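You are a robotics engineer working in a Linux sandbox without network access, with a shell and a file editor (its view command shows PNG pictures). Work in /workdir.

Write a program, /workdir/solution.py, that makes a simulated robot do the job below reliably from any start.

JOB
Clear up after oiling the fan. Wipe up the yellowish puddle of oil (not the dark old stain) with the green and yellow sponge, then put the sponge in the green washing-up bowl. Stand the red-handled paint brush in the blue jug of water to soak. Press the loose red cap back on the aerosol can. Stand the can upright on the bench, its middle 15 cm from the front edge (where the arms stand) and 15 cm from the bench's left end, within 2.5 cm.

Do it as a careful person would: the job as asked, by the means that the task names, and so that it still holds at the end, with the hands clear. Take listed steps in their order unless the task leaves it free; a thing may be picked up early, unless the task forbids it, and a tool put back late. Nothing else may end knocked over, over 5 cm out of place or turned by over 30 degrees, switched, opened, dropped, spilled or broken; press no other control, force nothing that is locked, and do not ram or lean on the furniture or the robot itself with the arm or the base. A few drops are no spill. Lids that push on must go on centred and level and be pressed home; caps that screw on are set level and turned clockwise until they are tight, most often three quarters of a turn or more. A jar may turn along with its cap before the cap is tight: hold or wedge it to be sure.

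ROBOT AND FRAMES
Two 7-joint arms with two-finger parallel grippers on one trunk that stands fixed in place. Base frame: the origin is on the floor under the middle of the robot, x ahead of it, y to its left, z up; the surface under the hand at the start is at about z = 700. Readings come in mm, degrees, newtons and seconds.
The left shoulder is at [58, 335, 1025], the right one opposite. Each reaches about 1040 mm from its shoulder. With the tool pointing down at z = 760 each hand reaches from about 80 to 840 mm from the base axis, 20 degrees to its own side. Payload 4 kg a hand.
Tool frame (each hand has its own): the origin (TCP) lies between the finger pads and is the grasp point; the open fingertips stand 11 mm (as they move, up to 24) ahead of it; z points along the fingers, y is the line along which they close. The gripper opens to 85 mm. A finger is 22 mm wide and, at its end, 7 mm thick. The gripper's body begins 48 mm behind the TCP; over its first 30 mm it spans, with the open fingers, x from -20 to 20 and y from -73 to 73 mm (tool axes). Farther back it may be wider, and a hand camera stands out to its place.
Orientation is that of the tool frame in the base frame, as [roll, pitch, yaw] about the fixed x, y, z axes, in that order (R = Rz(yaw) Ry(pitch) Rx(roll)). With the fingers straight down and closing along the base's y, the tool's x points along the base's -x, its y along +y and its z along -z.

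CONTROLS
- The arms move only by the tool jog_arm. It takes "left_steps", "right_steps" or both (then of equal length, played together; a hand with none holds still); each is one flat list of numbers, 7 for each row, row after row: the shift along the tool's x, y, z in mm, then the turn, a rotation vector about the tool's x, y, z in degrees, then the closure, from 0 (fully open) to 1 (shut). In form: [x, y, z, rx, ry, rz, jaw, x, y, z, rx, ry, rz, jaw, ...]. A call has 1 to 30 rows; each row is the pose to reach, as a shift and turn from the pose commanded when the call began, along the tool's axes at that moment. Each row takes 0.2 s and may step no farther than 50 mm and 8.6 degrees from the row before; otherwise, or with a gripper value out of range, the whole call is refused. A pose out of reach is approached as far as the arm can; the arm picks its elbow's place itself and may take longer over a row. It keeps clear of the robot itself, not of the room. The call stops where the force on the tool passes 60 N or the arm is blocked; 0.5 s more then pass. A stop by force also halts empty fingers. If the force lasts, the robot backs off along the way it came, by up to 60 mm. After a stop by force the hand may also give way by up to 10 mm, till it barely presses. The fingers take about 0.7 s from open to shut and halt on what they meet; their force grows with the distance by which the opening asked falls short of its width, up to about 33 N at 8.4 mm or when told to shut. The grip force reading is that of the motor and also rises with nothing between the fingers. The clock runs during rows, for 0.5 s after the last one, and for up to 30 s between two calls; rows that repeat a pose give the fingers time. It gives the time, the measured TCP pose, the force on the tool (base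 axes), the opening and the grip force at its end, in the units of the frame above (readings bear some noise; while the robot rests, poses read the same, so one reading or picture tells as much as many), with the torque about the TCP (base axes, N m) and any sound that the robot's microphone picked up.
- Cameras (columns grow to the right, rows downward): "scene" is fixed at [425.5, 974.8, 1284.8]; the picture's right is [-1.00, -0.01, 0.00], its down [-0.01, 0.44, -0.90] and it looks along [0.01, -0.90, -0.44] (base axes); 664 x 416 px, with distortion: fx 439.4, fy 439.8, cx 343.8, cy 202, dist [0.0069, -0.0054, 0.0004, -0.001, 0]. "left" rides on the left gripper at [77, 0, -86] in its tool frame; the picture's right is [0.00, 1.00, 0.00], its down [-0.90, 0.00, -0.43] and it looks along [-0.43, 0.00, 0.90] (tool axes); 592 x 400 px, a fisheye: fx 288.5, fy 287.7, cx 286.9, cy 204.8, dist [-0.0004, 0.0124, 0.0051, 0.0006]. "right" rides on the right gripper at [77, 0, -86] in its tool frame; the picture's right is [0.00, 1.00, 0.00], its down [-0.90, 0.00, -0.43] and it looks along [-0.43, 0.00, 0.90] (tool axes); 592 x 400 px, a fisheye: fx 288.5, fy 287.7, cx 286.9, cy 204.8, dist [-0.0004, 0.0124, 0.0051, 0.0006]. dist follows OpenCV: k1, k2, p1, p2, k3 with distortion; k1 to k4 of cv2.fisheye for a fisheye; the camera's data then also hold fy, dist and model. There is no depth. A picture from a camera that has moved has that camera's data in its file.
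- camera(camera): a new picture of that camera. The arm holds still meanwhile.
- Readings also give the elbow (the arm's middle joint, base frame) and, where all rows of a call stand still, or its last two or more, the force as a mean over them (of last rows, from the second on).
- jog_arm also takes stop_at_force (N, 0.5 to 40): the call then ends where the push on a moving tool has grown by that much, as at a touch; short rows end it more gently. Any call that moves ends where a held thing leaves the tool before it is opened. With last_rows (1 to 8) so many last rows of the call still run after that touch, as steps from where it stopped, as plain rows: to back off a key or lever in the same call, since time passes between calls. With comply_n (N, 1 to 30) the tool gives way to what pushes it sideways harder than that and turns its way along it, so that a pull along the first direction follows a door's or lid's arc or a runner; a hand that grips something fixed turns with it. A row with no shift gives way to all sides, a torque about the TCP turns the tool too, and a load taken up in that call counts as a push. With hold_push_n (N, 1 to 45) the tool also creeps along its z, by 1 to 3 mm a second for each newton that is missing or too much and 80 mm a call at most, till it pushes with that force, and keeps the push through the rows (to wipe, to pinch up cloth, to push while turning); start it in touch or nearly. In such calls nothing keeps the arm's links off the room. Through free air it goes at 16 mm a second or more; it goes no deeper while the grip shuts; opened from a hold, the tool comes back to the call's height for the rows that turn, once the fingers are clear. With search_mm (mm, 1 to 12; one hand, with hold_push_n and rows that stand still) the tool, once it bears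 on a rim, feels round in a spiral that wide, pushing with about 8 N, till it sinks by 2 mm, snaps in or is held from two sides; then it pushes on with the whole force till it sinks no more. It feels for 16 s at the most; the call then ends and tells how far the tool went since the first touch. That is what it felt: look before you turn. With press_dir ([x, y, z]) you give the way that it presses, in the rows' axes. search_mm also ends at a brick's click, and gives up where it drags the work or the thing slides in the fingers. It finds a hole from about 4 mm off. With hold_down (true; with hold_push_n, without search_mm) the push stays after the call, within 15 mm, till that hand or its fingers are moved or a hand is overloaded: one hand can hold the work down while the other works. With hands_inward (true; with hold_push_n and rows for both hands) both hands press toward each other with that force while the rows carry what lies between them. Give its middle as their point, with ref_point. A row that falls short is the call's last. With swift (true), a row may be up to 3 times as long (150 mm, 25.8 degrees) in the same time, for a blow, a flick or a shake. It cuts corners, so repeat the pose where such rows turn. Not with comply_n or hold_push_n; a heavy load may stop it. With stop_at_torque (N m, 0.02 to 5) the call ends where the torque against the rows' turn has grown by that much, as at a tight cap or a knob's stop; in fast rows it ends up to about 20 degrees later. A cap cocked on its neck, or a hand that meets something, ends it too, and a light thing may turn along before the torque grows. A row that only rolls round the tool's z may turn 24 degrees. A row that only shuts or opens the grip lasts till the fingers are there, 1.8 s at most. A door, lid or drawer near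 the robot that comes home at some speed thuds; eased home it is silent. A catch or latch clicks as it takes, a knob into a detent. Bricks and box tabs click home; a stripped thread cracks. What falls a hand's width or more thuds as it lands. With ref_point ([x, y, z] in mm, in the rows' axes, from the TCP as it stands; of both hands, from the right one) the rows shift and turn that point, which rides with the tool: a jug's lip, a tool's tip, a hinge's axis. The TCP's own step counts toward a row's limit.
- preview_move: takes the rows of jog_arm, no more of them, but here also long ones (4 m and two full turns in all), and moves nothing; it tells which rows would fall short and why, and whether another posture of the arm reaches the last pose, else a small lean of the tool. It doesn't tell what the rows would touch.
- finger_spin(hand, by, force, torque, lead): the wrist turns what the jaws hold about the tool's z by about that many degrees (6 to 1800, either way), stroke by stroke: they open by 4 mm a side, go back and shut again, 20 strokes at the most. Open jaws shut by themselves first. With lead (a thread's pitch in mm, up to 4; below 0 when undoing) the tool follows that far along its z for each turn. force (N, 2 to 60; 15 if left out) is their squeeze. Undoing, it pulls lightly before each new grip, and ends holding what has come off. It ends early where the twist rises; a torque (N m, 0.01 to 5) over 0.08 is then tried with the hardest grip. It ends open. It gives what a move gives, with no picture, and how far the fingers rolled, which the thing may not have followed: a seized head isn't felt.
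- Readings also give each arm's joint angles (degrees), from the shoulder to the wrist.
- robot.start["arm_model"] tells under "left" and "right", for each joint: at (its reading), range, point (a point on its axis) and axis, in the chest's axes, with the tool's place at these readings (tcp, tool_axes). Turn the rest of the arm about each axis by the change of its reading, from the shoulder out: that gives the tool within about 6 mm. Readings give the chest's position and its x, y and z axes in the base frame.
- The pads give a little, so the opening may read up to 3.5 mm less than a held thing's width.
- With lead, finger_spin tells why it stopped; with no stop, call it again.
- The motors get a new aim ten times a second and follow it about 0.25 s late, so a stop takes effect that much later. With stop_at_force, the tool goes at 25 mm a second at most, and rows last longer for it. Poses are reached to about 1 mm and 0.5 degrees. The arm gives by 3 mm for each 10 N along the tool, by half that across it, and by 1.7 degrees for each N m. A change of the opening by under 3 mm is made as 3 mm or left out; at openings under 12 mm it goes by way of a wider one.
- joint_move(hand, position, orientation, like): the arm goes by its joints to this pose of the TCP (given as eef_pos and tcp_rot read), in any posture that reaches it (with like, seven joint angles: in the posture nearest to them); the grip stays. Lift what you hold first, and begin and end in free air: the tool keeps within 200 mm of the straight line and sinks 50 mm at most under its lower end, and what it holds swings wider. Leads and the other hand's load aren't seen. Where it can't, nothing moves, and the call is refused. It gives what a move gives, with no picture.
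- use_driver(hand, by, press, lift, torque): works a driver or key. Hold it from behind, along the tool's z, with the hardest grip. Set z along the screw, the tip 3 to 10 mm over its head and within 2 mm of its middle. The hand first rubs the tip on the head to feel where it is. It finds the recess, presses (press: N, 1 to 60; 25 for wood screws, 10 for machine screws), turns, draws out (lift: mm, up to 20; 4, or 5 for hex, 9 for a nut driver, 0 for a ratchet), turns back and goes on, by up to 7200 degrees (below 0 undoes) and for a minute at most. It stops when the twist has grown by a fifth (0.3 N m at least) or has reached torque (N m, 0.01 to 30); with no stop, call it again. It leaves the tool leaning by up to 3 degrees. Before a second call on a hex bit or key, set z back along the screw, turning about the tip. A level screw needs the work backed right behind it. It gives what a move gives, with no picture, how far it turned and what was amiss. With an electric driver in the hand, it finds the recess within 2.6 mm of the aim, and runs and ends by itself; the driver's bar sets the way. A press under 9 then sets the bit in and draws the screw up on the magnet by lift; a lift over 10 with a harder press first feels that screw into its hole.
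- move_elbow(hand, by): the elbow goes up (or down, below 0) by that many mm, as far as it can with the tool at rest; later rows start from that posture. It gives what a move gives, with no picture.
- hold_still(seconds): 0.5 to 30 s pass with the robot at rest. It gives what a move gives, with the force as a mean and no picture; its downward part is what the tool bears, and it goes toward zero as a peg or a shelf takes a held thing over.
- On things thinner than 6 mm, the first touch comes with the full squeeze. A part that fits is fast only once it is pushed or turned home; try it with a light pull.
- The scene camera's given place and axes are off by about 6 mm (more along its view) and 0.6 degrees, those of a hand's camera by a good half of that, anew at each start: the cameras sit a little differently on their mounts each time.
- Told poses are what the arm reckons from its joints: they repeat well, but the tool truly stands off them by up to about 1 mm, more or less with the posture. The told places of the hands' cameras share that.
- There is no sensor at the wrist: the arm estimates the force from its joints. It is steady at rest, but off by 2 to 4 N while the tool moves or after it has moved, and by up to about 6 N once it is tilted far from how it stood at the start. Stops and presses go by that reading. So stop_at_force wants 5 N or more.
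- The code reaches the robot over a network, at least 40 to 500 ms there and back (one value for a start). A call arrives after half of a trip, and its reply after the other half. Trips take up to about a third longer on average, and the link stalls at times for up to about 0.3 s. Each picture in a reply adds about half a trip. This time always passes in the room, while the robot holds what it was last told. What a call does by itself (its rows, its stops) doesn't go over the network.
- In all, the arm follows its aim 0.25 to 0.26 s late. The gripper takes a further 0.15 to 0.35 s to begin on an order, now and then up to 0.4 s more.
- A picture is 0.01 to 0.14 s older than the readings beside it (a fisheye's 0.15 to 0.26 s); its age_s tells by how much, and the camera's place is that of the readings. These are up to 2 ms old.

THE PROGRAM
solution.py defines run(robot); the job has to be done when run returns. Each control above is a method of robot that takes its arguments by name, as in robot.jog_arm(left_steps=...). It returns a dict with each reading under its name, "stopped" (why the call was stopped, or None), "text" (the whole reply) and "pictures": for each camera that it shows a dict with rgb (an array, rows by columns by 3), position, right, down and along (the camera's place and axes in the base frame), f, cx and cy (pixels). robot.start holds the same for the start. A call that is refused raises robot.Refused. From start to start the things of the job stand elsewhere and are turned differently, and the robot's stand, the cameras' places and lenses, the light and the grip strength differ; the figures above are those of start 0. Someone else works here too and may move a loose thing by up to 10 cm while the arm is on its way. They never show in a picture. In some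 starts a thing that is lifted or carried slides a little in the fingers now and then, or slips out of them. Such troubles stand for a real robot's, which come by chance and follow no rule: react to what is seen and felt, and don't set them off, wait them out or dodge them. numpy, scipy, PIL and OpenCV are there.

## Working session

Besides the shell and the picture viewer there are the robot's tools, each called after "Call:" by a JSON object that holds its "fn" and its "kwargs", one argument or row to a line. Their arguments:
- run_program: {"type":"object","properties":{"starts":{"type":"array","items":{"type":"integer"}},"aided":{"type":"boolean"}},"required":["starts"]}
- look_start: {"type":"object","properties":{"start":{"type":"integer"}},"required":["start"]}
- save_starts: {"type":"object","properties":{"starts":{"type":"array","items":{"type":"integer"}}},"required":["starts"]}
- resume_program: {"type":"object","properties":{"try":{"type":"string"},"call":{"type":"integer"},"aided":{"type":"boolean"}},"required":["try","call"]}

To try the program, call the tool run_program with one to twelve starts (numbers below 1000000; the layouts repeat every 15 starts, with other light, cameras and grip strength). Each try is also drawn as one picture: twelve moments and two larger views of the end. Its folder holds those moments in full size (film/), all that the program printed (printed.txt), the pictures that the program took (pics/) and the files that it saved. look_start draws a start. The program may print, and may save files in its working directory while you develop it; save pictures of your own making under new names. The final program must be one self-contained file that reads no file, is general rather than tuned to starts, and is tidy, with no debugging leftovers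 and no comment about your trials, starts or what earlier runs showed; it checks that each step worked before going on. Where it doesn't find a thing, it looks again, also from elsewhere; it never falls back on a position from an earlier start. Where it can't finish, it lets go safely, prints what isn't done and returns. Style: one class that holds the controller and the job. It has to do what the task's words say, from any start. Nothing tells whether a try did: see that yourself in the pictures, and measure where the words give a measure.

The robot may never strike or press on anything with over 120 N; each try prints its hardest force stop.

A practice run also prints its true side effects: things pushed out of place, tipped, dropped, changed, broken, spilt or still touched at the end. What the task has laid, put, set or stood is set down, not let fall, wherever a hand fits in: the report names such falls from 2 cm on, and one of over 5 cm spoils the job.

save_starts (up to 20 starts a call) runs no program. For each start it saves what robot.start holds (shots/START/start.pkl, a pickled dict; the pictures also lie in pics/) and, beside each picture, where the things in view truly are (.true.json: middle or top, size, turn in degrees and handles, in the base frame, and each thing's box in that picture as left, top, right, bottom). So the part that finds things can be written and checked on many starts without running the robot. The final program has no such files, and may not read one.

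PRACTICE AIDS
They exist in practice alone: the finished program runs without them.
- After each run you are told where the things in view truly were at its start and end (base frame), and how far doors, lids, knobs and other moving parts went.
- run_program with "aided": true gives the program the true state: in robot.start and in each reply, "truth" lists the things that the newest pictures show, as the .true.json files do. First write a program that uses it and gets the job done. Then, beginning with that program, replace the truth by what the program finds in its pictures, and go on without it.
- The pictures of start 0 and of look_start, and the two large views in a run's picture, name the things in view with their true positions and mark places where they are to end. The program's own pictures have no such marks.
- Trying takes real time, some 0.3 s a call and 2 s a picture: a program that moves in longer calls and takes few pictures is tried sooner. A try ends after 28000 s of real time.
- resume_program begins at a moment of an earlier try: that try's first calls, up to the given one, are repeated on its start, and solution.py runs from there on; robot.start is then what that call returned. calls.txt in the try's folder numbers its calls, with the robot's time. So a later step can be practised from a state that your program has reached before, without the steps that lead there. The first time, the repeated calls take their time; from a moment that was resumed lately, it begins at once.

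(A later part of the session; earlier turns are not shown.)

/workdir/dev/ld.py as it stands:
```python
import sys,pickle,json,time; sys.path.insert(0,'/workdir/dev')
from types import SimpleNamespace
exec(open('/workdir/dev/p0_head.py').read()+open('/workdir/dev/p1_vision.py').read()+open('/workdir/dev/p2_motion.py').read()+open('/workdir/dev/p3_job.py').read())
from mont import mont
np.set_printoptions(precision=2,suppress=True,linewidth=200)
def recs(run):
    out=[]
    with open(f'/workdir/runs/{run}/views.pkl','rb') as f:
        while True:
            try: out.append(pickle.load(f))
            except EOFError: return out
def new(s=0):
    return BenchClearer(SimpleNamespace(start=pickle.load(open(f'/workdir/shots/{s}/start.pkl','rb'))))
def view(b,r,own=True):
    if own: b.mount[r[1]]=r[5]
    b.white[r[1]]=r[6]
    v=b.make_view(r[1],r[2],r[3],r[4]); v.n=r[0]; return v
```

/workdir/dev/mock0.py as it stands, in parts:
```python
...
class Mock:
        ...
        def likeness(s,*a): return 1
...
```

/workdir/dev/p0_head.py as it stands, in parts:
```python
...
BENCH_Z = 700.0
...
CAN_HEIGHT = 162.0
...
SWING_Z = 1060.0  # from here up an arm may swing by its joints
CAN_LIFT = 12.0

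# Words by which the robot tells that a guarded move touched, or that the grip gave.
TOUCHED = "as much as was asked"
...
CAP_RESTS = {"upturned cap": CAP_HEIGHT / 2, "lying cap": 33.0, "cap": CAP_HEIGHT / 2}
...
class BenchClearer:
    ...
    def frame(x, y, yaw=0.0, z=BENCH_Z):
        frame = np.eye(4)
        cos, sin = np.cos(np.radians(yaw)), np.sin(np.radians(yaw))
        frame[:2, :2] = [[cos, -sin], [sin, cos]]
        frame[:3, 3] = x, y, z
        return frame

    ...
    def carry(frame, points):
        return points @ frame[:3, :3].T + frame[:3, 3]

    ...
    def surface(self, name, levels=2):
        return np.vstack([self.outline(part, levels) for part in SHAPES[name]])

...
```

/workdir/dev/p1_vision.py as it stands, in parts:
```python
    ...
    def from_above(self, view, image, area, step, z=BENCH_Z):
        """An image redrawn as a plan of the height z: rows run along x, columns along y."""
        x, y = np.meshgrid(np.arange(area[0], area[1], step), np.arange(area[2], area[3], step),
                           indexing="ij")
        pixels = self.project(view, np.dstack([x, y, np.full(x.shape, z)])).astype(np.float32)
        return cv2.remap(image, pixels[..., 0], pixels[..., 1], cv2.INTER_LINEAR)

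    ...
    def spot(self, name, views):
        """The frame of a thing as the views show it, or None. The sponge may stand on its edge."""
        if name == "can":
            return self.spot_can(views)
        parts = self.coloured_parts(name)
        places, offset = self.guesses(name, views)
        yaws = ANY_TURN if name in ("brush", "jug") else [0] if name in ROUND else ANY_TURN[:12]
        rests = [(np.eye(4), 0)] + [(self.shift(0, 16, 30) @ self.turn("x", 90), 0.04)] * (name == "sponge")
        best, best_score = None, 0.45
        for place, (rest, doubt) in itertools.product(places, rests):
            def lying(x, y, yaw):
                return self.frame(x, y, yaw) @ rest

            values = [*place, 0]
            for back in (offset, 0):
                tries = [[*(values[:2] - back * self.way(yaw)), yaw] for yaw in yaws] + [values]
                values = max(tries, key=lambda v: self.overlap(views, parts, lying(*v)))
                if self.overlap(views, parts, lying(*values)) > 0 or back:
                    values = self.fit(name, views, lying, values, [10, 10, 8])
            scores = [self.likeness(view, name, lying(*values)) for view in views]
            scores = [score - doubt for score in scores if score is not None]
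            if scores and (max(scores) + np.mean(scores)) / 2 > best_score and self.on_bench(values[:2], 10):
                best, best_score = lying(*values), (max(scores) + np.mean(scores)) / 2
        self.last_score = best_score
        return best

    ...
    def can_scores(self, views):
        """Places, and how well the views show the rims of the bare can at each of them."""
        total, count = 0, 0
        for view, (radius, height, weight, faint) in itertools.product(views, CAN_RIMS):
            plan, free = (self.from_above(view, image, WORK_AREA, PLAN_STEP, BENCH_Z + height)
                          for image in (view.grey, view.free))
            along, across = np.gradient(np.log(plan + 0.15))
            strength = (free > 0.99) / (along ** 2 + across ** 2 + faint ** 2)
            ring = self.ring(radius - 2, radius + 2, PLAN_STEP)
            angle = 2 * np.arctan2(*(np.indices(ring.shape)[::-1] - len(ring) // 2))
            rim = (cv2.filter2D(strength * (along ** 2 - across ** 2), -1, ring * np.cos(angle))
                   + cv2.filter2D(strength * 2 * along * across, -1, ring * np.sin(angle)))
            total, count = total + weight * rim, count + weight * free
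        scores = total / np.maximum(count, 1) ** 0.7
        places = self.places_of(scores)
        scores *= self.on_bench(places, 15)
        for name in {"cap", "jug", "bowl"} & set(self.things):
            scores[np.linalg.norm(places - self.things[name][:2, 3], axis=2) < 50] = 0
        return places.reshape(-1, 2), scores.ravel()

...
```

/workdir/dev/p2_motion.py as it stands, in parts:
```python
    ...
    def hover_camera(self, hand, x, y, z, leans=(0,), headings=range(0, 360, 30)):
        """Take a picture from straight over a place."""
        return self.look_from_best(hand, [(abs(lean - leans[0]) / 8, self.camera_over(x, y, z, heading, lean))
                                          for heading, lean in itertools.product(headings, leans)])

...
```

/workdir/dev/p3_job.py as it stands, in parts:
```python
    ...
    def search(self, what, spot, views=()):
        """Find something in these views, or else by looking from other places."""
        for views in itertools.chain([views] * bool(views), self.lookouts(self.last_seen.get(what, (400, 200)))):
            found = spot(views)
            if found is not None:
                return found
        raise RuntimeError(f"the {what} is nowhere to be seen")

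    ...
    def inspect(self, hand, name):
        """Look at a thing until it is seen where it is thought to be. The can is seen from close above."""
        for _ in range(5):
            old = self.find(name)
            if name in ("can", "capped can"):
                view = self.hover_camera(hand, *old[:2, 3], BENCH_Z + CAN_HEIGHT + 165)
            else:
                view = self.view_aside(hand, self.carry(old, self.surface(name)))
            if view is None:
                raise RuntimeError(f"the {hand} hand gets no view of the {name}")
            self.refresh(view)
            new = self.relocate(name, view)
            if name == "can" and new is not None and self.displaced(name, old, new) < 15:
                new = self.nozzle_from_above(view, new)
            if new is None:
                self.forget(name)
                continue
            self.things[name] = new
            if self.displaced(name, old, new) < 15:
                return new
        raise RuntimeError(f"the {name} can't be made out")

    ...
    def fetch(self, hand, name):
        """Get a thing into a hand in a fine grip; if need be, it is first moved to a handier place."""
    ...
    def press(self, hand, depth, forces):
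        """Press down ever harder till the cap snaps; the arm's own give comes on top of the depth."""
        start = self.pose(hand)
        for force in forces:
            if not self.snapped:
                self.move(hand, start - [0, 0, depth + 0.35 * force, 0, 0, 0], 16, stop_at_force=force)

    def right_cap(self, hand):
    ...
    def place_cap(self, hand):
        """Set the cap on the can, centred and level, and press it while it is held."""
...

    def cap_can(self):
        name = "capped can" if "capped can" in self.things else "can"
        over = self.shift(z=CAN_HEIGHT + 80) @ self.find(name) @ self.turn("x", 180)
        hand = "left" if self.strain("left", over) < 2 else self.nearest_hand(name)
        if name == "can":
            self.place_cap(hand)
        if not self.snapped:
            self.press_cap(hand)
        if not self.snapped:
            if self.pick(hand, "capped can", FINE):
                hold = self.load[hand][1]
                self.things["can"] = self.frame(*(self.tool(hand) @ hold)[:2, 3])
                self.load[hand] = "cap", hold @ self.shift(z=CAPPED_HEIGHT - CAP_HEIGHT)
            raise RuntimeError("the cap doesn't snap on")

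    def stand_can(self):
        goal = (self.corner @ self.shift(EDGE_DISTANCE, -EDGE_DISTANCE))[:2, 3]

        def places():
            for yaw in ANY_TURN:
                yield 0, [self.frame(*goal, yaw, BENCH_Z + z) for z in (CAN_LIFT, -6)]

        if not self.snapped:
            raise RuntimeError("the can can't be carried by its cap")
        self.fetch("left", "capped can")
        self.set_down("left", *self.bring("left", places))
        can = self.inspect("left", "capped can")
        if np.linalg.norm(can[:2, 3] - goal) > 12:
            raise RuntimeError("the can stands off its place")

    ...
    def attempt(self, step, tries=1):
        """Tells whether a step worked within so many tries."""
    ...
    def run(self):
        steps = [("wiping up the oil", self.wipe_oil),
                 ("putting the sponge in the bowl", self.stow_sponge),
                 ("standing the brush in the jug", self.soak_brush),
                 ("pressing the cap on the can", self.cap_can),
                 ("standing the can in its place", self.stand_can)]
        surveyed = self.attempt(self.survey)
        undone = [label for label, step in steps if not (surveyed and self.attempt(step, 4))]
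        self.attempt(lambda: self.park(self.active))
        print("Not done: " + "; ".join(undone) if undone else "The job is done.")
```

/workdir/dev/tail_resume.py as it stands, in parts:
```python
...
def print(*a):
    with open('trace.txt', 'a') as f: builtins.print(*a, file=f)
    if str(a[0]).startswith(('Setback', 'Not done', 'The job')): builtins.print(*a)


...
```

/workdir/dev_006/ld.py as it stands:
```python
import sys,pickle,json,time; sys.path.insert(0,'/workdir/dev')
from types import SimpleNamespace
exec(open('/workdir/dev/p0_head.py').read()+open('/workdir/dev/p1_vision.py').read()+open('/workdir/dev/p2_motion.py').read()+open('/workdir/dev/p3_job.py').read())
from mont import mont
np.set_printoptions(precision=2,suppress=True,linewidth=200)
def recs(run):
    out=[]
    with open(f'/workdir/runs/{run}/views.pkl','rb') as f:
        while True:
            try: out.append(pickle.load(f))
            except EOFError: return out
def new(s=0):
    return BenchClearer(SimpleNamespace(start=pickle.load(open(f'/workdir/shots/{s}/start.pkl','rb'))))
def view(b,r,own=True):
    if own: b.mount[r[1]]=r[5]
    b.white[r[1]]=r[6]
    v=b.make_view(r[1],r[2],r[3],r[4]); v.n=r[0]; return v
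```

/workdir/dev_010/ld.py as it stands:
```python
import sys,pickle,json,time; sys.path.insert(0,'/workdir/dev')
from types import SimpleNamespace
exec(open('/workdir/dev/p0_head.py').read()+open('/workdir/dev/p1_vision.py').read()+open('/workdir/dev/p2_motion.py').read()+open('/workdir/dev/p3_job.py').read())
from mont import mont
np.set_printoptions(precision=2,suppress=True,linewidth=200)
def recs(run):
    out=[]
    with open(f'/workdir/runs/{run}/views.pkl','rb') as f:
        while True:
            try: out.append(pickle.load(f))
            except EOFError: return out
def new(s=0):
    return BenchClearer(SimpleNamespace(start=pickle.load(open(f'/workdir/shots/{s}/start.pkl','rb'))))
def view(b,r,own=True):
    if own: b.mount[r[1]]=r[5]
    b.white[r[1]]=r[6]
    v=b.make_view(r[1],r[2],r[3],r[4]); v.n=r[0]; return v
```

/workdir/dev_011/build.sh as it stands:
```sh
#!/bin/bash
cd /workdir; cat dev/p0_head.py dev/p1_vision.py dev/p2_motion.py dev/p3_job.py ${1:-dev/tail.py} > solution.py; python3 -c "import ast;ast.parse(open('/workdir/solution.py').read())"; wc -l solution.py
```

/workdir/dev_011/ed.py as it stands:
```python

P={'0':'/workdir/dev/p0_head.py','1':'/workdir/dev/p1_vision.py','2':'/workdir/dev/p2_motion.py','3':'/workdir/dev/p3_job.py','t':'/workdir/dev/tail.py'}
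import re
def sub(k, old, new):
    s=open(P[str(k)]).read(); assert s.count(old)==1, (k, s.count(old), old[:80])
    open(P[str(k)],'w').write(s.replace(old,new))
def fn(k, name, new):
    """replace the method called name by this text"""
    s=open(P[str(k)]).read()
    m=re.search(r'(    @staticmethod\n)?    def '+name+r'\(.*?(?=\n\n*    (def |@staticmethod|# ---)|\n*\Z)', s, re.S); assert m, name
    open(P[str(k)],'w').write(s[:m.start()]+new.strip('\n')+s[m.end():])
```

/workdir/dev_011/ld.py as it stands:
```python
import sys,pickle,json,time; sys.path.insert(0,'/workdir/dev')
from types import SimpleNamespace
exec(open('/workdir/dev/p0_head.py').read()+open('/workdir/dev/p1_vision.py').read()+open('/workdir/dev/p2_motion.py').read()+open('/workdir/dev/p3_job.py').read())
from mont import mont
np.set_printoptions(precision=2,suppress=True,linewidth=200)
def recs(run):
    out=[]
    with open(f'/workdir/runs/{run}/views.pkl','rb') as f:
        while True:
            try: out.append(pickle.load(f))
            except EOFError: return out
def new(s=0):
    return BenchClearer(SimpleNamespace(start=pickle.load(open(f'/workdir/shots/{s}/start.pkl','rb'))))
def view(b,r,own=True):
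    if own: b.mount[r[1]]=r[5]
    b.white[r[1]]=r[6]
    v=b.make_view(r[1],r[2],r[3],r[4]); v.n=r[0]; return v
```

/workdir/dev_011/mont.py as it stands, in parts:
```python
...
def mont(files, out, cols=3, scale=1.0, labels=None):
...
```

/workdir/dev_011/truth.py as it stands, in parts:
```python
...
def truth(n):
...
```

```bash
cd /workdir/dev; python3 - <<'E'
from ed import *
sub(1,'for name in {"cap", "jug", "bowl"} & set(self.things):','for name in {*CAP_RESTS, "jug", "bowl"} & set(self.things):')
sub(3,'''    def cap_can(self):
''','''    def cap_landed(self, hand):
        """Look whether a cap that slipped right over the can has landed on it."""
        can = self.things["can"]
        if np.linalg.norm(self.last_seen.get("cap", np.inf) - can[:2, 3]) < 25:
            view = self.hover_camera(hand, *can[:2, 3], NOZZLE_VIEW_Z)
            if view and (self.likeness(view, "capped can", can) or 0) > 0.6:
                self.things["capped can"] = self.things.pop("can")
        return "capped can" in self.things

    def cap_can(self):
''')
sub(3,'''        if name == "can":
            self.place_cap(hand)''','''        if name == "can" and not self.cap_landed(hand):
            self.place_cap(hand)''')
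sub(3,"BENCH_Z + CAN_HEIGHT + 165)","NOZZLE_VIEW_Z)")
sub(0,"CAN_LIFT = 12.0\n","NOZZLE_VIEW_Z = BENCH_Z + CAN_HEIGHT + 165  # the camera's height for a close look at the can\nCAN_LIFT = 12.0\n")
sub(3,"self.attempt(step, 4)","self.attempt(step, 6)")
sub(3,'''        if not self.snapped:
            raise RuntimeError("the can can't be carried by its cap")
        self.fetch("left"''','''        self.fetch("left"''')
sub(3,'''        steps = [("wiping up the oil", self.wipe_oil),
                 ("putting the sponge in the bowl", self.stow_sponge),
                 ("standing the brush in the jug", self.soak_brush),
                 ("pressing the cap on the can", self.cap_can),
                 ("standing the can in its place", self.stand_can)]
        surveyed = self.attempt(self.survey)
        undone = [label for label, step in steps if not (surveyed and self.attempt(step, 6))]
''','''        steps = [("wiping up the oil", self.wipe_oil),
                 ("putting the sponge in the bowl", self.stow_sponge),
                 ("standing the brush in the jug", self.soak_brush),
                 ("pressing the cap on the can", self.cap_can)]
        surveyed = self.attempt(self.survey, 2)
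        undone = [label for label, step in steps if not (surveyed and self.attempt(step, TRIES))]
        if not (self.snapped and self.attempt(self.stand_can, TRIES)):  # the can is carried by its cap
            undone.append("standing the can in its place")
''')
sub(0,"CAN_LIFT = 12.0\n","CAN_LIFT = 12.0\nTRIES = 6  # for each step of the job\n")
E
cd ..; dev/build.sh; python3 dev/mock0.py 5; rm -rf dev_013; mkdir dev_013; cp dev/p[0-3]_*.py dev/tail.py dev_013/
```

```text
1540 solution.py
The job is done.
218
```

Call:
{"fn": "run_program", "kwargs": {
  "starts": [100,101,102,103,104,105,106,107,108,109,110,111]
}}

```text
start 100: the program ran to its end; ended at 353 s after 193 calls; force stops 0; side effects: none; picture: runs/014_start100/film.png
truly, at the start (base frame, mm): sponge middle [784.0, -280.0, 716.0]; washing up bowl middle [747.0, 237.0, 775.0], turned 2.0 degrees; paint brush middle [600.0, -178.0, 708.0], turned 122.0 degrees; measuring jug middle [356.0, -484.0, 772.0], turned 30.0 degrees; penetrating oil can middle [435.0, -107.0, 781.0], turned -51.0 degrees; clear left end of the bench top [475.0, 130.0, 700.0], turned -90.0 degrees; lid middle [540.0, -20.0, 723.0], turned -90.0 degrees
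truly, at the end (base frame, mm): sponge middle [719.0, 239.0, 720.0]; washing up bowl middle [747.0, 237.0, 775.0], turned 2.0 degrees; paint brush middle [337.0, -511.0, 801.0], turned 77.0 degrees; measuring jug middle [356.0, -484.0, 772.0], turned 30.0 degrees; penetrating oil can middle [375.0, 250.0, 781.0], turned -50.0 degrees; clear left end of the bench top [475.0, 130.0, 700.0], turned -90.0 degrees; lid middle [375.0, 250.0, 853.0], turned -82.0 degrees; fourth rim clip of the small front guard middle [697.0, -423.0, 779.0], turned to 70.0 degrees (shut 0.0, open 70.0); fifth rim clip of the small front guard middle [705.0, -654.0, 779.0], turned to 70.0 degrees (shut 0.0, open 70.0); black sling bag middle [581.0, -696.0, 722.0]
truly, parts that move: fourth rim clip of the small front guard turns from 0 (shut) to 70 (open) degrees: 70 at the start, 70 to 70 on the way, 70 at the end; fifth rim clip of the small front guard turns from 0 (shut) to 70 (open) degrees: 70 at the start, 70 to 70 on the way, 70 at the end; third rim clip of the small front guard turns from 0 (shut) to 70 (open) degrees: 70 at the start, 70 to 70 on the way, 70 at the end; second rim clip of the small front guard turns from 0 (shut) to 70 (open) degrees: 70 at the start, 70 to 70 on the way, 70 at the end
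The job is done.

start 101: the program ran to its end; ended at 339 s after 175 calls; force stops 0; side effects: none; picture: runs/014_start101/film.png
truly, at the start (base frame, mm): sponge middle [554.0, 110.0, 716.0]; washing up bowl middle [740.0, 223.0, 775.0], turned -3.0 degrees; paint brush middle [682.0, -174.0, 708.0], turned -2.0 degrees; measuring jug middle [336.0, -301.0, 772.0], turned -94.0 degrees; penetrating oil can middle [283.0, -116.0, 781.0], turned -159.0 degrees; clear left end of the bench top [475.0, 130.0, 700.0], turned -90.0 degrees; lid middle [540.0, -20.0, 723.0], turned -90.0 degrees
truly, at the end (base frame, mm): sponge middle [713.0, 226.0, 720.0]; washing up bowl middle [740.0, 223.0, 775.0], turned -3.0 degrees; paint brush middle [345.0, -305.0, 800.0], turned 112.0 degrees; measuring jug middle [336.0, -301.0, 772.0], turned -94.0 degrees; penetrating oil can middle [374.0, 249.0, 781.0], turned -159.0 degrees; clear left end of the bench top [475.0, 130.0, 700.0], turned -90.0 degrees; lid middle [374.0, 249.0, 853.0], turned -114.0 degrees; fourth rim clip of the small front guard middle [697.0, -423.0, 779.0], turned to 70.0 degrees (shut 0.0, open 70.0); fifth rim clip of the small front guard middle [705.0, -654.0, 779.0], turned to 70.0 degrees (shut 0.0, open 70.0); black sling bag middle [581.0, -696.0, 722.0]
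truly, parts that move: fourth rim clip of the small front guard turns from 0 (shut) to 70 (open) degrees: 70 at the start, 70 to 70 on the way, 70 at the end; fifth rim clip of the small front guard turns from 0 (shut) to 70 (open) degrees: 70 at the start, 70 to 70 on the way, 70 at the end; third rim clip of the small front guard turns from 0 (shut) to 70 (open) degrees: 70 at the start, 70 to 70 on the way, 70 at the end
The job is done.

start 102: the program ran to its end; ended at 383 s after 180 calls; force stops 0; side effects: none; picture: runs/014_start102/film.png
truly, at the start (base frame, mm): sponge middle [671.0, -285.0, 716.0]; washing up bowl middle [821.0, 126.0, 775.0], turned -180.0 degrees; paint brush middle [679.0, -172.0, 708.0], turned 0.0 degrees; measuring jug middle [507.0, -355.0, 772.0], turned 21.0 degrees; penetrating oil can middle [349.0, -111.0, 781.0], turned 46.0 degrees; clear left end of the bench top [475.0, 130.0, 700.0], turned -90.0 degrees; lid middle [540.0, -20.0, 723.0], turned -90.0 degrees
truly, at the end (base frame, mm): sponge middle [794.0, 128.0, 720.0]; washing up bowl middle [821.0, 126.0, 775.0], turned -180.0 degrees; paint brush middle [500.0, -341.0, 802.0], turned -110.0 degrees; measuring jug middle [507.0, -355.0, 772.0], turned 21.0 degrees; penetrating oil can middle [369.0, 247.0, 781.0], turned 45.0 degrees; clear left end of the bench top [475.0, 130.0, 700.0], turned -90.0 degrees; lid middle [369.0, 247.0, 853.0], turned -116.0 degrees; fourth rim clip of the small front guard middle [697.0, -423.0, 779.0], turned to 70.0 degrees (shut 0.0, open 70.0); fifth rim clip of the small front guard middle [705.0, -654.0, 779.0], turned to 70.0 degrees (shut 0.0, open 70.0); black sling bag middle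 [581.0, -696.0, 722.0]
truly, parts that move: fourth rim clip of the small front guard turns from 0 (shut) to 70 (open) degrees: 70 at the start, 70 to 70 on the way, 70 at the end; fifth rim clip of the small front guard turns from 0 (shut) to 70 (open) degrees: 70 at the start, 70 to 70 on the way, 70 at the end; third rim clip of the small front guard turns from 0 (shut) to 70 (open) degrees: 70 at the start, 70 to 70 on the way, 70 at the end; first rim clip of the small front guard turns from 0 (shut) to 70 (open) degrees: 70 at the start, 70 to 70 on the way, 70 at the end; left leg of the lap table turns from 0 (shut) to 97 (open) degrees: -0 at the start, -0 to -0 on the way, -0 at the end
The job is done.

start 103: the program ran to its end; ended at 320 s after 156 calls; force stops 0; side effects: none; picture: runs/014_start103/film.png
truly, at the start (base frame, mm): sponge middle [757.0, -160.0, 716.0]; washing up bowl middle [684.0, 212.0, 775.0], turned -174.0 degrees; paint brush middle [598.0, -241.0, 708.0], turned 88.0 degrees; measuring jug middle [285.0, -474.0, 772.0], turned 79.0 degrees; penetrating oil can middle [351.0, -169.0, 781.0], turned -171.0 degrees; clear left end of the bench top [475.0, 80.0, 700.0], turned -90.0 degrees; lid middle [540.0, -70.0, 723.0], turned -90.0 degrees
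truly, at the end (base frame, mm): sponge middle [687.0, 182.0, 720.0]; washing up bowl middle [684.0, 212.0, 775.0], turned -174.0 degrees; paint brush middle [277.0, -513.0, 803.0], turned 83.0 degrees; measuring jug middle [285.0, -474.0, 772.0], turned 79.0 degrees; penetrating oil can middle [368.0, 201.0, 781.0], turned -172.0 degrees; clear left end of the bench top [475.0, 80.0, 700.0], turned -90.0 degrees; fourth rim clip of the small front guard middle [697.0, -473.0, 779.0], turned to 70.0 degrees (shut 0.0, open 70.0); lid middle [368.0, 201.0, 853.0], turned -96.0 degrees; fifth rim clip of the small front guard middle [705.0, -704.0, 779.0], turned to 70.0 degrees (shut 0.0, open 70.0); black sling bag middle [581.0, -746.0, 722.0]
truly, parts that move: fourth rim clip of the small front guard turns from 0 (shut) to 70 (open) degrees: 70 at the start, 70 to 70 on the way, 70 at the end; fifth rim clip of the small front guard turns from 0 (shut) to 70 (open) degrees: 70 at the start, 70 to 70 on the way, 70 at the end; third rim clip of the small front guard turns from 0 (shut) to 70 (open) degrees: 70 at the start, 70 to 70 on the way, 70 at the end
The job is done.

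start 104: the program ran to its end; ended at 327 s after 182 calls; force stops 0; side effects: none; picture: runs/014_start104/film.png
truly, at the start (base frame, mm): sponge middle [819.0, -134.0, 716.0]; washing up bowl middle [856.0, 208.0, 775.0], turned 171.0 degrees; paint brush middle [728.0, -228.0, 708.0], turned -13.0 degrees; measuring jug middle [426.0, -542.0, 772.0], turned -56.0 degrees; penetrating oil can middle [458.0, -91.0, 781.0], turned 49.0 degrees; clear left end of the bench top [525.0, 130.0, 700.0], turned -90.0 degrees; lid middle [590.0, -20.0, 723.0], turned -90.0 degrees; fourth rim clip of the small front guard middle [747.0, -423.0, 779.0], turned to 70.0 degrees (shut 0.0, open 70.0)
truly, at the end (base frame, mm): sponge middle [831.0, 211.0, 720.0]; washing up bowl middle [856.0, 208.0, 775.0], turned 171.0 degrees; paint brush middle [421.0, -550.0, 801.0], turned 97.0 degrees; measuring jug middle [426.0, -542.0, 772.0], turned -56.0 degrees; penetrating oil can middle [421.0, 251.0, 781.0], turned 49.0 degrees; clear left end of the bench top [525.0, 130.0, 700.0], turned -90.0 degrees; lid middle [421.0, 251.0, 853.0], turned -89.0 degrees; fourth rim clip of the small front guard middle [747.0, -423.0, 779.0], turned to 70.0 degrees (shut 0.0, open 70.0); black sling bag middle [631.0, -696.0, 722.0]; fifth rim clip of the small front guard middle [755.0, -654.0, 779.0], turned to 70.0 degrees (shut 0.0, open 70.0)
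truly, parts that move: fourth rim clip of the small front guard turns from 0 (shut) to 70 (open) degrees: 70 at the start, 70 to 70 on the way, 70 at the end; fifth rim clip of the small front guard turns from 0 (shut) to 70 (open) degrees: 70 at the start, 70 to 70 on the way, 70 at the end; third rim clip of the small front guard turns from 0 (shut) to 70 (open) degrees: 70 at the start, 70 to 70 on the way, 70 at the end
The job is done.

start 105: the program ran to its end; ended at 345 s after 190 calls; force stops 0; side effects: none; picture: runs/014_start105/film.png
truly, at the start (base frame, mm): sponge middle [726.0, -188.0, 716.0]; washing up bowl middle [666.0, 276.0, 775.0], turned -5.0 degrees; paint brush middle [561.0, -172.0, 708.0], turned 76.0 degrees; measuring jug middle [313.0, -190.0, 772.0], turned 163.0 degrees; penetrating oil can middle [441.0, -35.0, 781.0], turned -79.0 degrees; clear left end of the bench top [475.0, 180.0, 700.0], turned -90.0 degrees; fourth rim clip of the small front guard middle [697.0, -373.0, 779.0], turned to 70.0 degrees (shut 0.0, open 70.0); lid middle [540.0, 30.0, 723.0], turned -90.0 degrees
truly, at the end (base frame, mm): sponge middle [663.0, 278.0, 720.0]; washing up bowl middle [666.0, 276.0, 775.0], turned -5.0 degrees; paint brush middle [341.0, -210.0, 802.0], turned 128.0 degrees; measuring jug middle [313.0, -190.0, 772.0], turned 163.0 degrees; penetrating oil can middle [371.0, 304.0, 781.0], turned -76.0 degrees; clear left end of the bench top [475.0, 180.0, 700.0], turned -90.0 degrees; lid middle [371.0, 304.0, 853.0], turned -79.0 degrees; fifth rim clip of the small front guard middle [705.0, -604.0, 779.0], turned to 70.0 degrees (shut 0.0, open 70.0); black sling bag middle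 [581.0, -646.0, 722.0]; fourth rim clip of the small front guard middle [697.0, -373.0, 779.0], turned to 70.0 degrees (shut 0.0, open 70.0)
truly, parts that move: fourth rim clip of the small front guard turns from 0 (shut) to 70 (open) degrees: 70 at the start, 70 to 70 on the way, 70 at the end; fifth rim clip of the small front guard turns from 0 (shut) to 70 (open) degrees: 70 at the start, 70 to 70 on the way, 70 at the end; third rim clip of the small front guard turns from 0 (shut) to 70 (open) degrees: 70 at the start, 70 to 70 on the way, 70 at the end
The job is done.

start 106: the program ran to its end; ended at 349 s after 183 calls; force stops 0; side effects: none; picture: runs/014_start106/film.png
truly, at the start (base frame, mm): sponge middle [747.0, -282.0, 716.0]; washing up bowl middle [871.0, 189.0, 775.0], turned 102.0 degrees; paint brush middle [648.0, -246.0, 708.0], turned -140.0 degrees; measuring jug middle [386.0, -356.0, 772.0], turned 25.0 degrees; penetrating oil can middle [489.0, -152.0, 781.0], turned 167.0 degrees; clear left end of the bench top [525.0, 80.0, 700.0], turned -90.0 degrees; lid middle [590.0, -70.0, 723.0], turned -90.0 degrees
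truly, at the end (base frame, mm): sponge middle [868.0, 192.0, 720.0]; washing up bowl middle [871.0, 189.0, 775.0], turned 102.0 degrees; paint brush middle [380.0, -382.0, 802.0], turned 109.0 degrees; measuring jug middle [386.0, -356.0, 772.0], turned 25.0 degrees; penetrating oil can middle [421.0, 200.0, 781.0], turned 166.0 degrees; clear left end of the bench top [525.0, 80.0, 700.0], turned -90.0 degrees; lid middle [421.0, 200.0, 853.0], turned -94.0 degrees; fourth rim clip of the small front guard middle [747.0, -473.0, 779.0], turned to 70.0 degrees (shut 0.0, open 70.0); black sling bag middle [631.0, -746.0, 722.0]; fifth rim clip of the small front guard middle [755.0, -704.0, 779.0], turned to 70.0 degrees (shut 0.0, open 70.0)
truly, parts that move: fourth rim clip of the small front guard turns from 0 (shut) to 70 (open) degrees: 70 at the start, 70 to 70 on the way, 70 at the end; fifth rim clip of the small front guard turns from 0 (shut) to 70 (open) degrees: 70 at the start, 70 to 70 on the way, 70 at the end; third rim clip of the small front guard turns from 0 (shut) to 70 (open) degrees: 70 at the start, 70 to 70 on the way, 70 at the end
The job is done.

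start 107: the program ran to its end; ended at 306 s after 174 calls; force stops 0; side effects: none; picture: runs/014_start107/film.png
truly, at the start (base frame, mm): sponge middle [574.0, -256.0, 716.0]; washing up bowl middle [753.0, 234.0, 775.0], turned -167.0 degrees; paint brush middle [679.0, -153.0, 708.0], turned 173.0 degrees; measuring jug middle [381.0, -378.0, 772.0], turned 161.0 degrees; penetrating oil can middle [410.0, -80.0, 781.0], turned -19.0 degrees; clear left end of the bench top [475.0, 130.0, 700.0], turned -90.0 degrees; lid middle [540.0, -20.0, 723.0], turned -90.0 degrees; fourth rim clip of the small front guard middle [697.0, -423.0, 779.0], turned to 70.0 degrees (shut 0.0, open 70.0)
truly, at the end (base frame, mm): sponge middle [730.0, 228.0, 720.0]; washing up bowl middle [753.0, 234.0, 775.0], turned -167.0 degrees; paint brush middle [404.0, -402.0, 801.0], turned 112.0 degrees; measuring jug middle [381.0, -378.0, 772.0], turned 161.0 degrees; penetrating oil can middle [373.0, 253.0, 781.0], turned -19.0 degrees; clear left end of the bench top [475.0, 130.0, 700.0], turned -90.0 degrees; lid middle [373.0, 253.0, 853.0], turned -83.0 degrees; fourth rim clip of the small front guard middle [697.0, -423.0, 779.0], turned to 70.0 degrees (shut 0.0, open 70.0); fifth rim clip of the small front guard middle [705.0, -654.0, 779.0], turned to 70.0 degrees (shut 0.0, open 70.0); black sling bag middle [581.0, -696.0, 722.0]
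truly, parts that move: fourth rim clip of the small front guard turns from 0 (shut) to 70 (open) degrees: 70 at the start, 70 to 70 on the way, 70 at the end; fifth rim clip of the small front guard turns from 0 (shut) to 70 (open) degrees: 70 at the start, 70 to 70 on the way, 70 at the end; third rim clip of the small front guard turns from 0 (shut) to 70 (open) degrees: 70 at the start, 70 to 70 on the way, 70 at the end
The job is done.

start 108: the program ran to its end; ended at 390 s after 195 calls; force stops 0; side effects: none; picture: runs/014_start108/film.png
truly, at the start (base frame, mm): sponge middle [859.0, -4.0, 716.0]; washing up bowl middle [778.0, 207.0, 775.0], turned 1.0 degrees; paint brush middle [691.0, -125.0, 708.0], turned 157.0 degrees; measuring jug middle [360.0, -498.0, 772.0], turned 77.0 degrees; penetrating oil can middle [430.0, -38.0, 781.0], turned -165.0 degrees; clear left end of the bench top [475.0, 180.0, 700.0], turned -90.0 degrees; lid middle [540.0, 30.0, 723.0], turned -90.0 degrees; fourth rim clip of the small front guard middle [697.0, -373.0, 779.0], turned to 70.0 degrees (shut 0.0, open 70.0)
truly, at the end (base frame, mm): sponge middle [779.0, 211.0, 720.0]; washing up bowl middle [778.0, 207.0, 775.0], turned 1.0 degrees; paint brush middle [351.0, -536.0, 802.0], turned 79.0 degrees; measuring jug middle [360.0, -498.0, 772.0], turned 77.0 degrees; penetrating oil can middle [372.0, 300.0, 781.0], turned -166.0 degrees; clear left end of the bench top [475.0, 180.0, 700.0], turned -90.0 degrees; lid middle [372.0, 300.0, 853.0], turned -94.0 degrees; fifth rim clip of the small front guard middle [705.0, -604.0, 779.0], turned to 70.0 degrees (shut 0.0, open 70.0); black sling bag middle [581.0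, -646.0, 722.0]; fourth rim clip of the small front guard middle [697.0, -373.0, 779.0], turned to 70.0 degrees (shut 0.0, open 70.0)
truly, parts that move: fourth rim clip of the small front guard turns from 0 (shut) to 70 (open) degrees: 70 at the start, 70 to 70 on the way, 70 at the end; fifth rim clip of the small front guard turns from 0 (shut) to 70 (open) degrees: 70 at the start, 70 to 70 on the way, 70 at the end; third rim clip of the small front guard turns from 0 (shut) to 70 (open) degrees: 70 at the start, 70 to 70 on the way, 70 at the end; spray bottle trigger turns from 0 (shut) to 20 (open) degrees: -0 at the start, -0 to -0 on the way, -0 at the end
The job is done.

start 109: the program ran to its end; ended at 347 s after 162 calls; force stops 0; side effects: none; picture: runs/014_start109/film.png
truly, at the start (base frame, mm): sponge middle [638.0, -92.0, 716.0]; washing up bowl middle [833.0, 305.0, 775.0], turned 9.0 degrees; paint brush middle [660.0, -180.0, 708.0], turned 5.0 degrees; measuring jug middle [522.0, -334.0, 772.0], turned -170.0 degrees; penetrating oil can middle [405.0, -55.0, 781.0], turned 131.0 degrees; clear left end of the bench top [525.0, 180.0, 700.0], turned -90.0 degrees; lid middle [590.0, 30.0, 723.0], turned -90.0 degrees
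truly, at the end (base frame, mm): sponge middle [828.0, 308.0, 720.0]; washing up bowl middle [833.0, 305.0, 775.0], turned 9.0 degrees; paint brush middle [544.0, -312.0, 803.0], turned -113.0 degrees; measuring jug middle [522.0, -334.0, 772.0], turned -170.0 degrees; penetrating oil can middle [422.0, 296.0, 781.0], turned 131.0 degrees; clear left end of the bench top [525.0, 180.0, 700.0], turned -90.0 degrees; lid middle [422.0, 296.0, 853.0], turned -93.0 degrees; black sling bag middle [631.0, -646.0, 722.0]; fifth rim clip of the small front guard middle [755.0, -604.0, 779.0], turned to 70.0 degrees (shut 0.0, open 70.0); fourth rim clip of the small front guard middle [747.0, -373.0, 779.0], turned to 70.0 degrees (shut 0.0, open 70.0)
truly, parts that move: fifth rim clip of the small front guard turns from 0 (shut) to 70 (open) degrees: 70 at the start, 70 to 70 on the way, 70 at the end; fourth rim clip of the small front guard turns from 0 (shut) to 70 (open) degrees: 70 at the start, 70 to 70 on the way, 70 at the end; third rim clip of the small front guard turns from 0 (shut) to 70 (open) degrees: 70 at the start, 70 to 70 on the way, 70 at the end; left leg of the lap table turns from 0 (shut) to 97 (open) degrees: -0 at the start, -0 to -0 on the way, -0 at the end; first rim clip of the small front guard turns from 0 (shut) to 70 (open) degrees: 70 at the start, 70 to 70 on the way, 70 at the end
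The job is done.

start 110: the program ran to its end; ended at 332 s after 171 calls; force stops 0; side effects: none; picture: runs/014_start110/film.png
truly, at the start (base frame, mm): sponge middle [612.0, -194.0, 716.0]; washing up bowl middle [863.0, 53.0, 775.0], turned 94.0 degrees; paint brush middle [660.0, -280.0, 708.0], turned 5.0 degrees; measuring jug middle [340.0, -377.0, 772.0], turned 105.0 degrees; penetrating oil can middle [450.0, -170.0, 781.0], turned -90.0 degrees; clear left end of the bench top [525.0, 80.0, 700.0], turned -90.0 degrees; lid middle [590.0, -70.0, 723.0], turned -90.0 degrees
truly, at the end (base frame, mm): washing up bowl middle [863.0, 53.0, 775.0], turned 94.0 degrees; paint brush middle [349.0, -371.0, 802.0], turned -106.0 degrees; measuring jug middle [340.0, -377.0, 772.0], turned 105.0 degrees; penetrating oil can middle [420.0, 200.0, 781.0], turned -90.0 degrees; clear left end of the bench top [525.0, 80.0, 700.0], turned -90.0 degrees; lid middle [420.0, 200.0, 853.0], turned -92.0 degrees; fourth rim clip of the small front guard middle [747.0, -473.0, 779.0], turned to 70.0 degrees (shut 0.0, open 70.0); black sling bag middle [631.0, -746.0, 722.0]; fifth rim clip of the small front guard middle [755.0, -704.0, 779.0], turned to 70.0 degrees (shut 0.0, open 70.0)
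truly, parts that move: fourth rim clip of the small front guard turns from 0 (shut) to 70 (open) degrees: 70 at the start, 70 to 70 on the way, 70 at the end; fifth rim clip of the small front guard turns from 0 (shut) to 70 (open) degrees: 70 at the start, 70 to 70 on the way, 70 at the end; third rim clip of the small front guard turns from 0 (shut) to 70 (open) degrees: 70 at the start, 70 to 70 on the way, 70 at the end
The job is done.

start 111: the program ran to its end; ended at 345 s after 181 calls; force stops 0; side effects: none; picture: runs/014_start111/film.png
truly, at the start (base frame, mm): sponge middle [830.0, -247.0, 716.0]; washing up bowl middle [728.0, 248.0, 775.0], turned -174.0 degrees; paint brush middle [672.0, -191.0, 708.0], turned -165.0 degrees; measuring jug middle [361.0, -380.0, 772.0], turned 123.0 degrees; penetrating oil can middle [301.0, -94.0, 781.0], turned -112.0 degrees; clear left end of the bench top [475.0, 130.0, 700.0], turned -90.0 degrees; lid middle [540.0, -20.0, 723.0], turned -90.0 degrees
truly, at the end (base frame, mm): sponge middle [725.0, 251.0, 720.0]; washing up bowl middle [728.0, 248.0, 775.0], turned -174.0 degrees; paint brush middle [358.0, -409.0, 800.0], turned 57.0 degrees; measuring jug middle [361.0, -380.0, 772.0], turned 123.0 degrees; penetrating oil can middle [371.0, 249.0, 781.0], turned -111.0 degrees; clear left end of the bench top [475.0, 130.0, 700.0], turned -90.0 degrees; lid middle [371.0, 249.0, 853.0], turned -113.0 degrees; fourth rim clip of the small front guard middle [697.0, -423.0, 779.0], turned to 70.0 degrees (shut 0.0, open 70.0); fifth rim clip of the small front guard middle [705.0, -654.0, 779.0], turned to 70.0 degrees (shut 0.0, open 70.0); black sling bag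 middle [581.0, -696.0, 722.0]
truly, parts that move: fourth rim clip of the small front guard turns from 0 (shut) to 70 (open) degrees: 70 at the start, 70 to 70 on the way, 70 at the end; fifth rim clip of the small front guard turns from 0 (shut) to 70 (open) degrees: 70 at the start, 70 to 70 on the way, 70 at the end; third rim clip of the small front guard turns from 0 (shut) to 70 (open) degrees: 70 at the start, 70 to 70 on the way, 70 at the end
The job is done.
```

```bash
cd /workdir; cat > dev/oilall.py <<'E'
import sys,glob,re,os; sys.path.insert(0,'/workdir/dev')
from ld import *
ims=[];lab=[]
for d in sorted(sum((glob.glob(f'/workdir/runs/{p}_*') for p in sys.argv[1:]),[])):
    run=os.path.basename(d); T=open(d+'/trace.txt').read(); R={r[0]:r for r in recs(run)}; b=new(0)
    c=eval(re.search(r'spot_puddle.*pts (\[.*?\])',T)[1]); ns=[int(n) for n in re.findall(r'oil_left\(v(\d+)\)',T)]
    pair=[]
    for n in (ns[0],ns[-1]):
        v=view(b,R[n]); pair.append(np.clip(b.from_above(v,v.rgb,(c[0]-75,c[0]+75,c[1]-75,c[1]+75),1.0)*215,0,255).astype(np.uint8)[...,::-1])
    ims.append(np.ascontiguousarray(np.hstack(pair))); lab.append(run.split('start')[1]+f' x{len(ns)-1}')
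mont(ims,'/tmp/m.png',4,1,lab)
E
python3 dev/oilall.py 013 014
```

```text
(no output)
```

View /tmp/m.png

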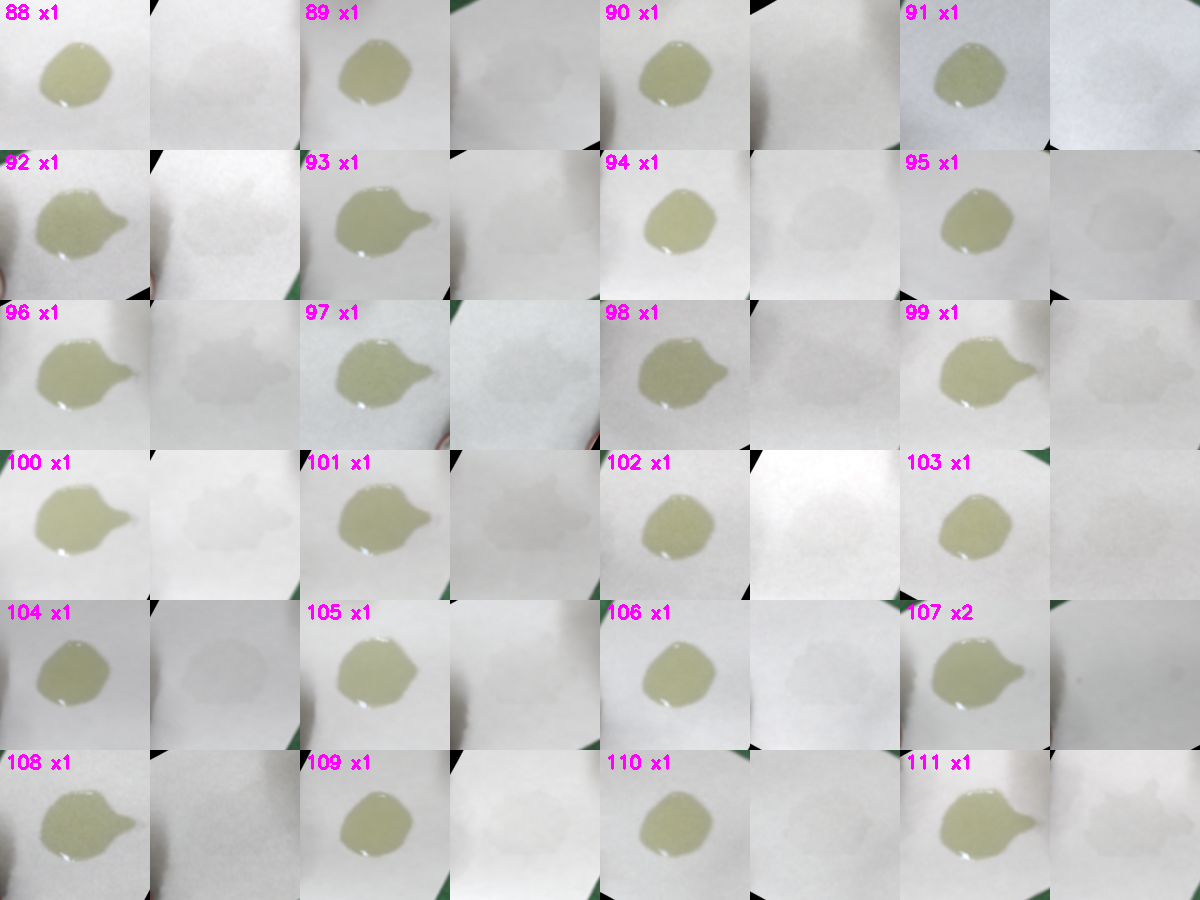

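```bash
cd /workdir; cat dev/truth.py; cat > dev/lay.py <<'E'
import sys; sys.path.insert(0,'/workdir/dev')
from ld import *
from truth import truth
b=new(0)
for n in range(15):
    o,top=truth(n); b.things={k:b.frame(*v) for k,v in o.items()}
    g={}
    for k in o:
        P=b.carry(b.things[k],b.surface(k,3)); P[:,2]=705
        for j in o:
            if j>k:
                Q=b.carry(b.things[j],b.surface(j,3)); g[k[:3]+'-'+j[:3]]=np.linalg.norm(P[:,None,:2]-Q[None,:,:2],axis=2).min()
    print(n,top[:2],' '.join(f'{k[:3]}({v[0]-top[0]:.0f},{v[1]-top[1]:.0f},{v[2]:.0f})' for k,v in o.items() if k!='cap'),[(k,round(g[k])) for k in sorted(g,key=g.get)[:2]])
E
python3 dev/lay.py
```

```text
import json,numpy as np
def truth(n):
    T={t['name']:t for k in ('left','right','scene') for t in json.load(open(f'/workdir/shots/{n}/pics/000_{k}.true.json'))['things']}
    top=np.array(T['clear left end of the bench']['top'])
    c=np.array(T['sponge']['corners']); d=c[2]-c[1]; d2=c[1]-c[0]; d=d if np.hypot(*d[:2])>np.hypot(*d2[:2]) else d2
    o={'sponge':(*T['sponge']['centre'][:2],np.degrees(np.arctan2(d[1],d[0]))),'cap':(*(top[:2]+[65,-150]),0)}
    for k,nm in (('bowl','washing up bowl'),('brush','paint brush'),('jug','measuring jug'),('can','penetrating oil can')):
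        o[k]=(*T[nm]['centre'][:2],T[nm].get('yaw',0))
    return o,top
0 [475. 180.] spo(251,-368,-155) bow(191,96,-5) bru(86,-352,76) jug(-162,-370,163) can(-34,-215,-79) [('can-cap', 53), ('bru-cap', 60)]
1 [525.  80.] spo(222,-362,-119) bow(346,109,102) bru(123,-326,-140) jug(-139,-436,25) can(-36,-232,167) [('bru-spo', 40), ('can-cap', 64)]
2 [475. 130.] spo(99,-386,164) bow(278,104,-167) bru(204,-283,173) jug(-94,-508,161) can(-65,-210,-19) [('bru-spo', 57), ('bru-cap', 68)]
3 [475. 180.] spo(384,-184,-160) bow(303,27,1) bru(216,-305,157) jug(-115,-678,77) can(-45,-218,-165) [('bow-spo', 14), ('bow-cap', 60)]
4 [525. 180.] spo(113,-272,130) bow(308,125,9) bru(135,-360,5) jug(-3,-514,-170) can(-120,-235,131) [('bru-spo', 20), ('cap-spo', 48)]
5 [525.  80.] spo(87,-274,152) bow(338,-27,94) bru(135,-360,5) jug(-185,-457,105) can(-75,-250,-90) [('bru-spo', 28), ('cap-spo', 46)]
6 [475. 130.] spo(355,-377,114) bow(253,118,-174) bru(197,-321,-165) jug(-114,-510,123) can(-174,-224,-112) [('bru-spo', 42), ('bow-cap', 94)]
7 [475. 180.] spo(296,-131,-97) bow(365,129,94) bru(177,-260,170) jug(-43,-397,106) can(-42,-18,-172) [('bow-spo', 30), ('bru-cap', 34)]
8 [525. 180.] spo(374,-133,167) bow(334,94,86) bru(49,-316,88) jug(-182,-503,-110) can(-172,-226,26) [('bow-spo', 24), ('bru-cap', 25)]
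9 [475. 130.] spo(447,-302,-172) bow(310,-48,-84) bru(26,-316,81) jug(-186,-487,-88) can(-188,-229,137) [('bru-cap', 28), ('bow-spo', 59)]
10 [475. 130.] spo(309,-410,159) bow(272,107,2) bru(125,-308,122) jug(-119,-614,30) can(-40,-237,-51) [('bru-cap', 24), ('bru-can', 54)]
11 [475. 130.] spo(79,-20,-142) bow(265,93,-2) bru(207,-304,-2) jug(-139,-431,-94) can(-192,-246,-159) [('bow-spo', 3), ('cap-spo', 49)]
12 [475. 130.] spo(196,-415,90) bow(346,-4,-180) bru(204,-302,0) jug(32,-485,21) can(-126,-241,46) [('bru-spo', 43), ('jug-spo', 44)]
13 [475.  80.] spo(282,-240,159) bow(209,132,-174) bru(123,-321,88) jug(-190,-554,79) can(-124,-249,-171) [('bru-cap', 38), ('bru-spo', 84)]
14 [525. 130.] spo(294,-264,-96) bow(331,78,171) bru(203,-358,-13) jug(-99,-672,-56) can(-67,-221,49) [('bru-spo', 40), ('can-cap', 84)]
```

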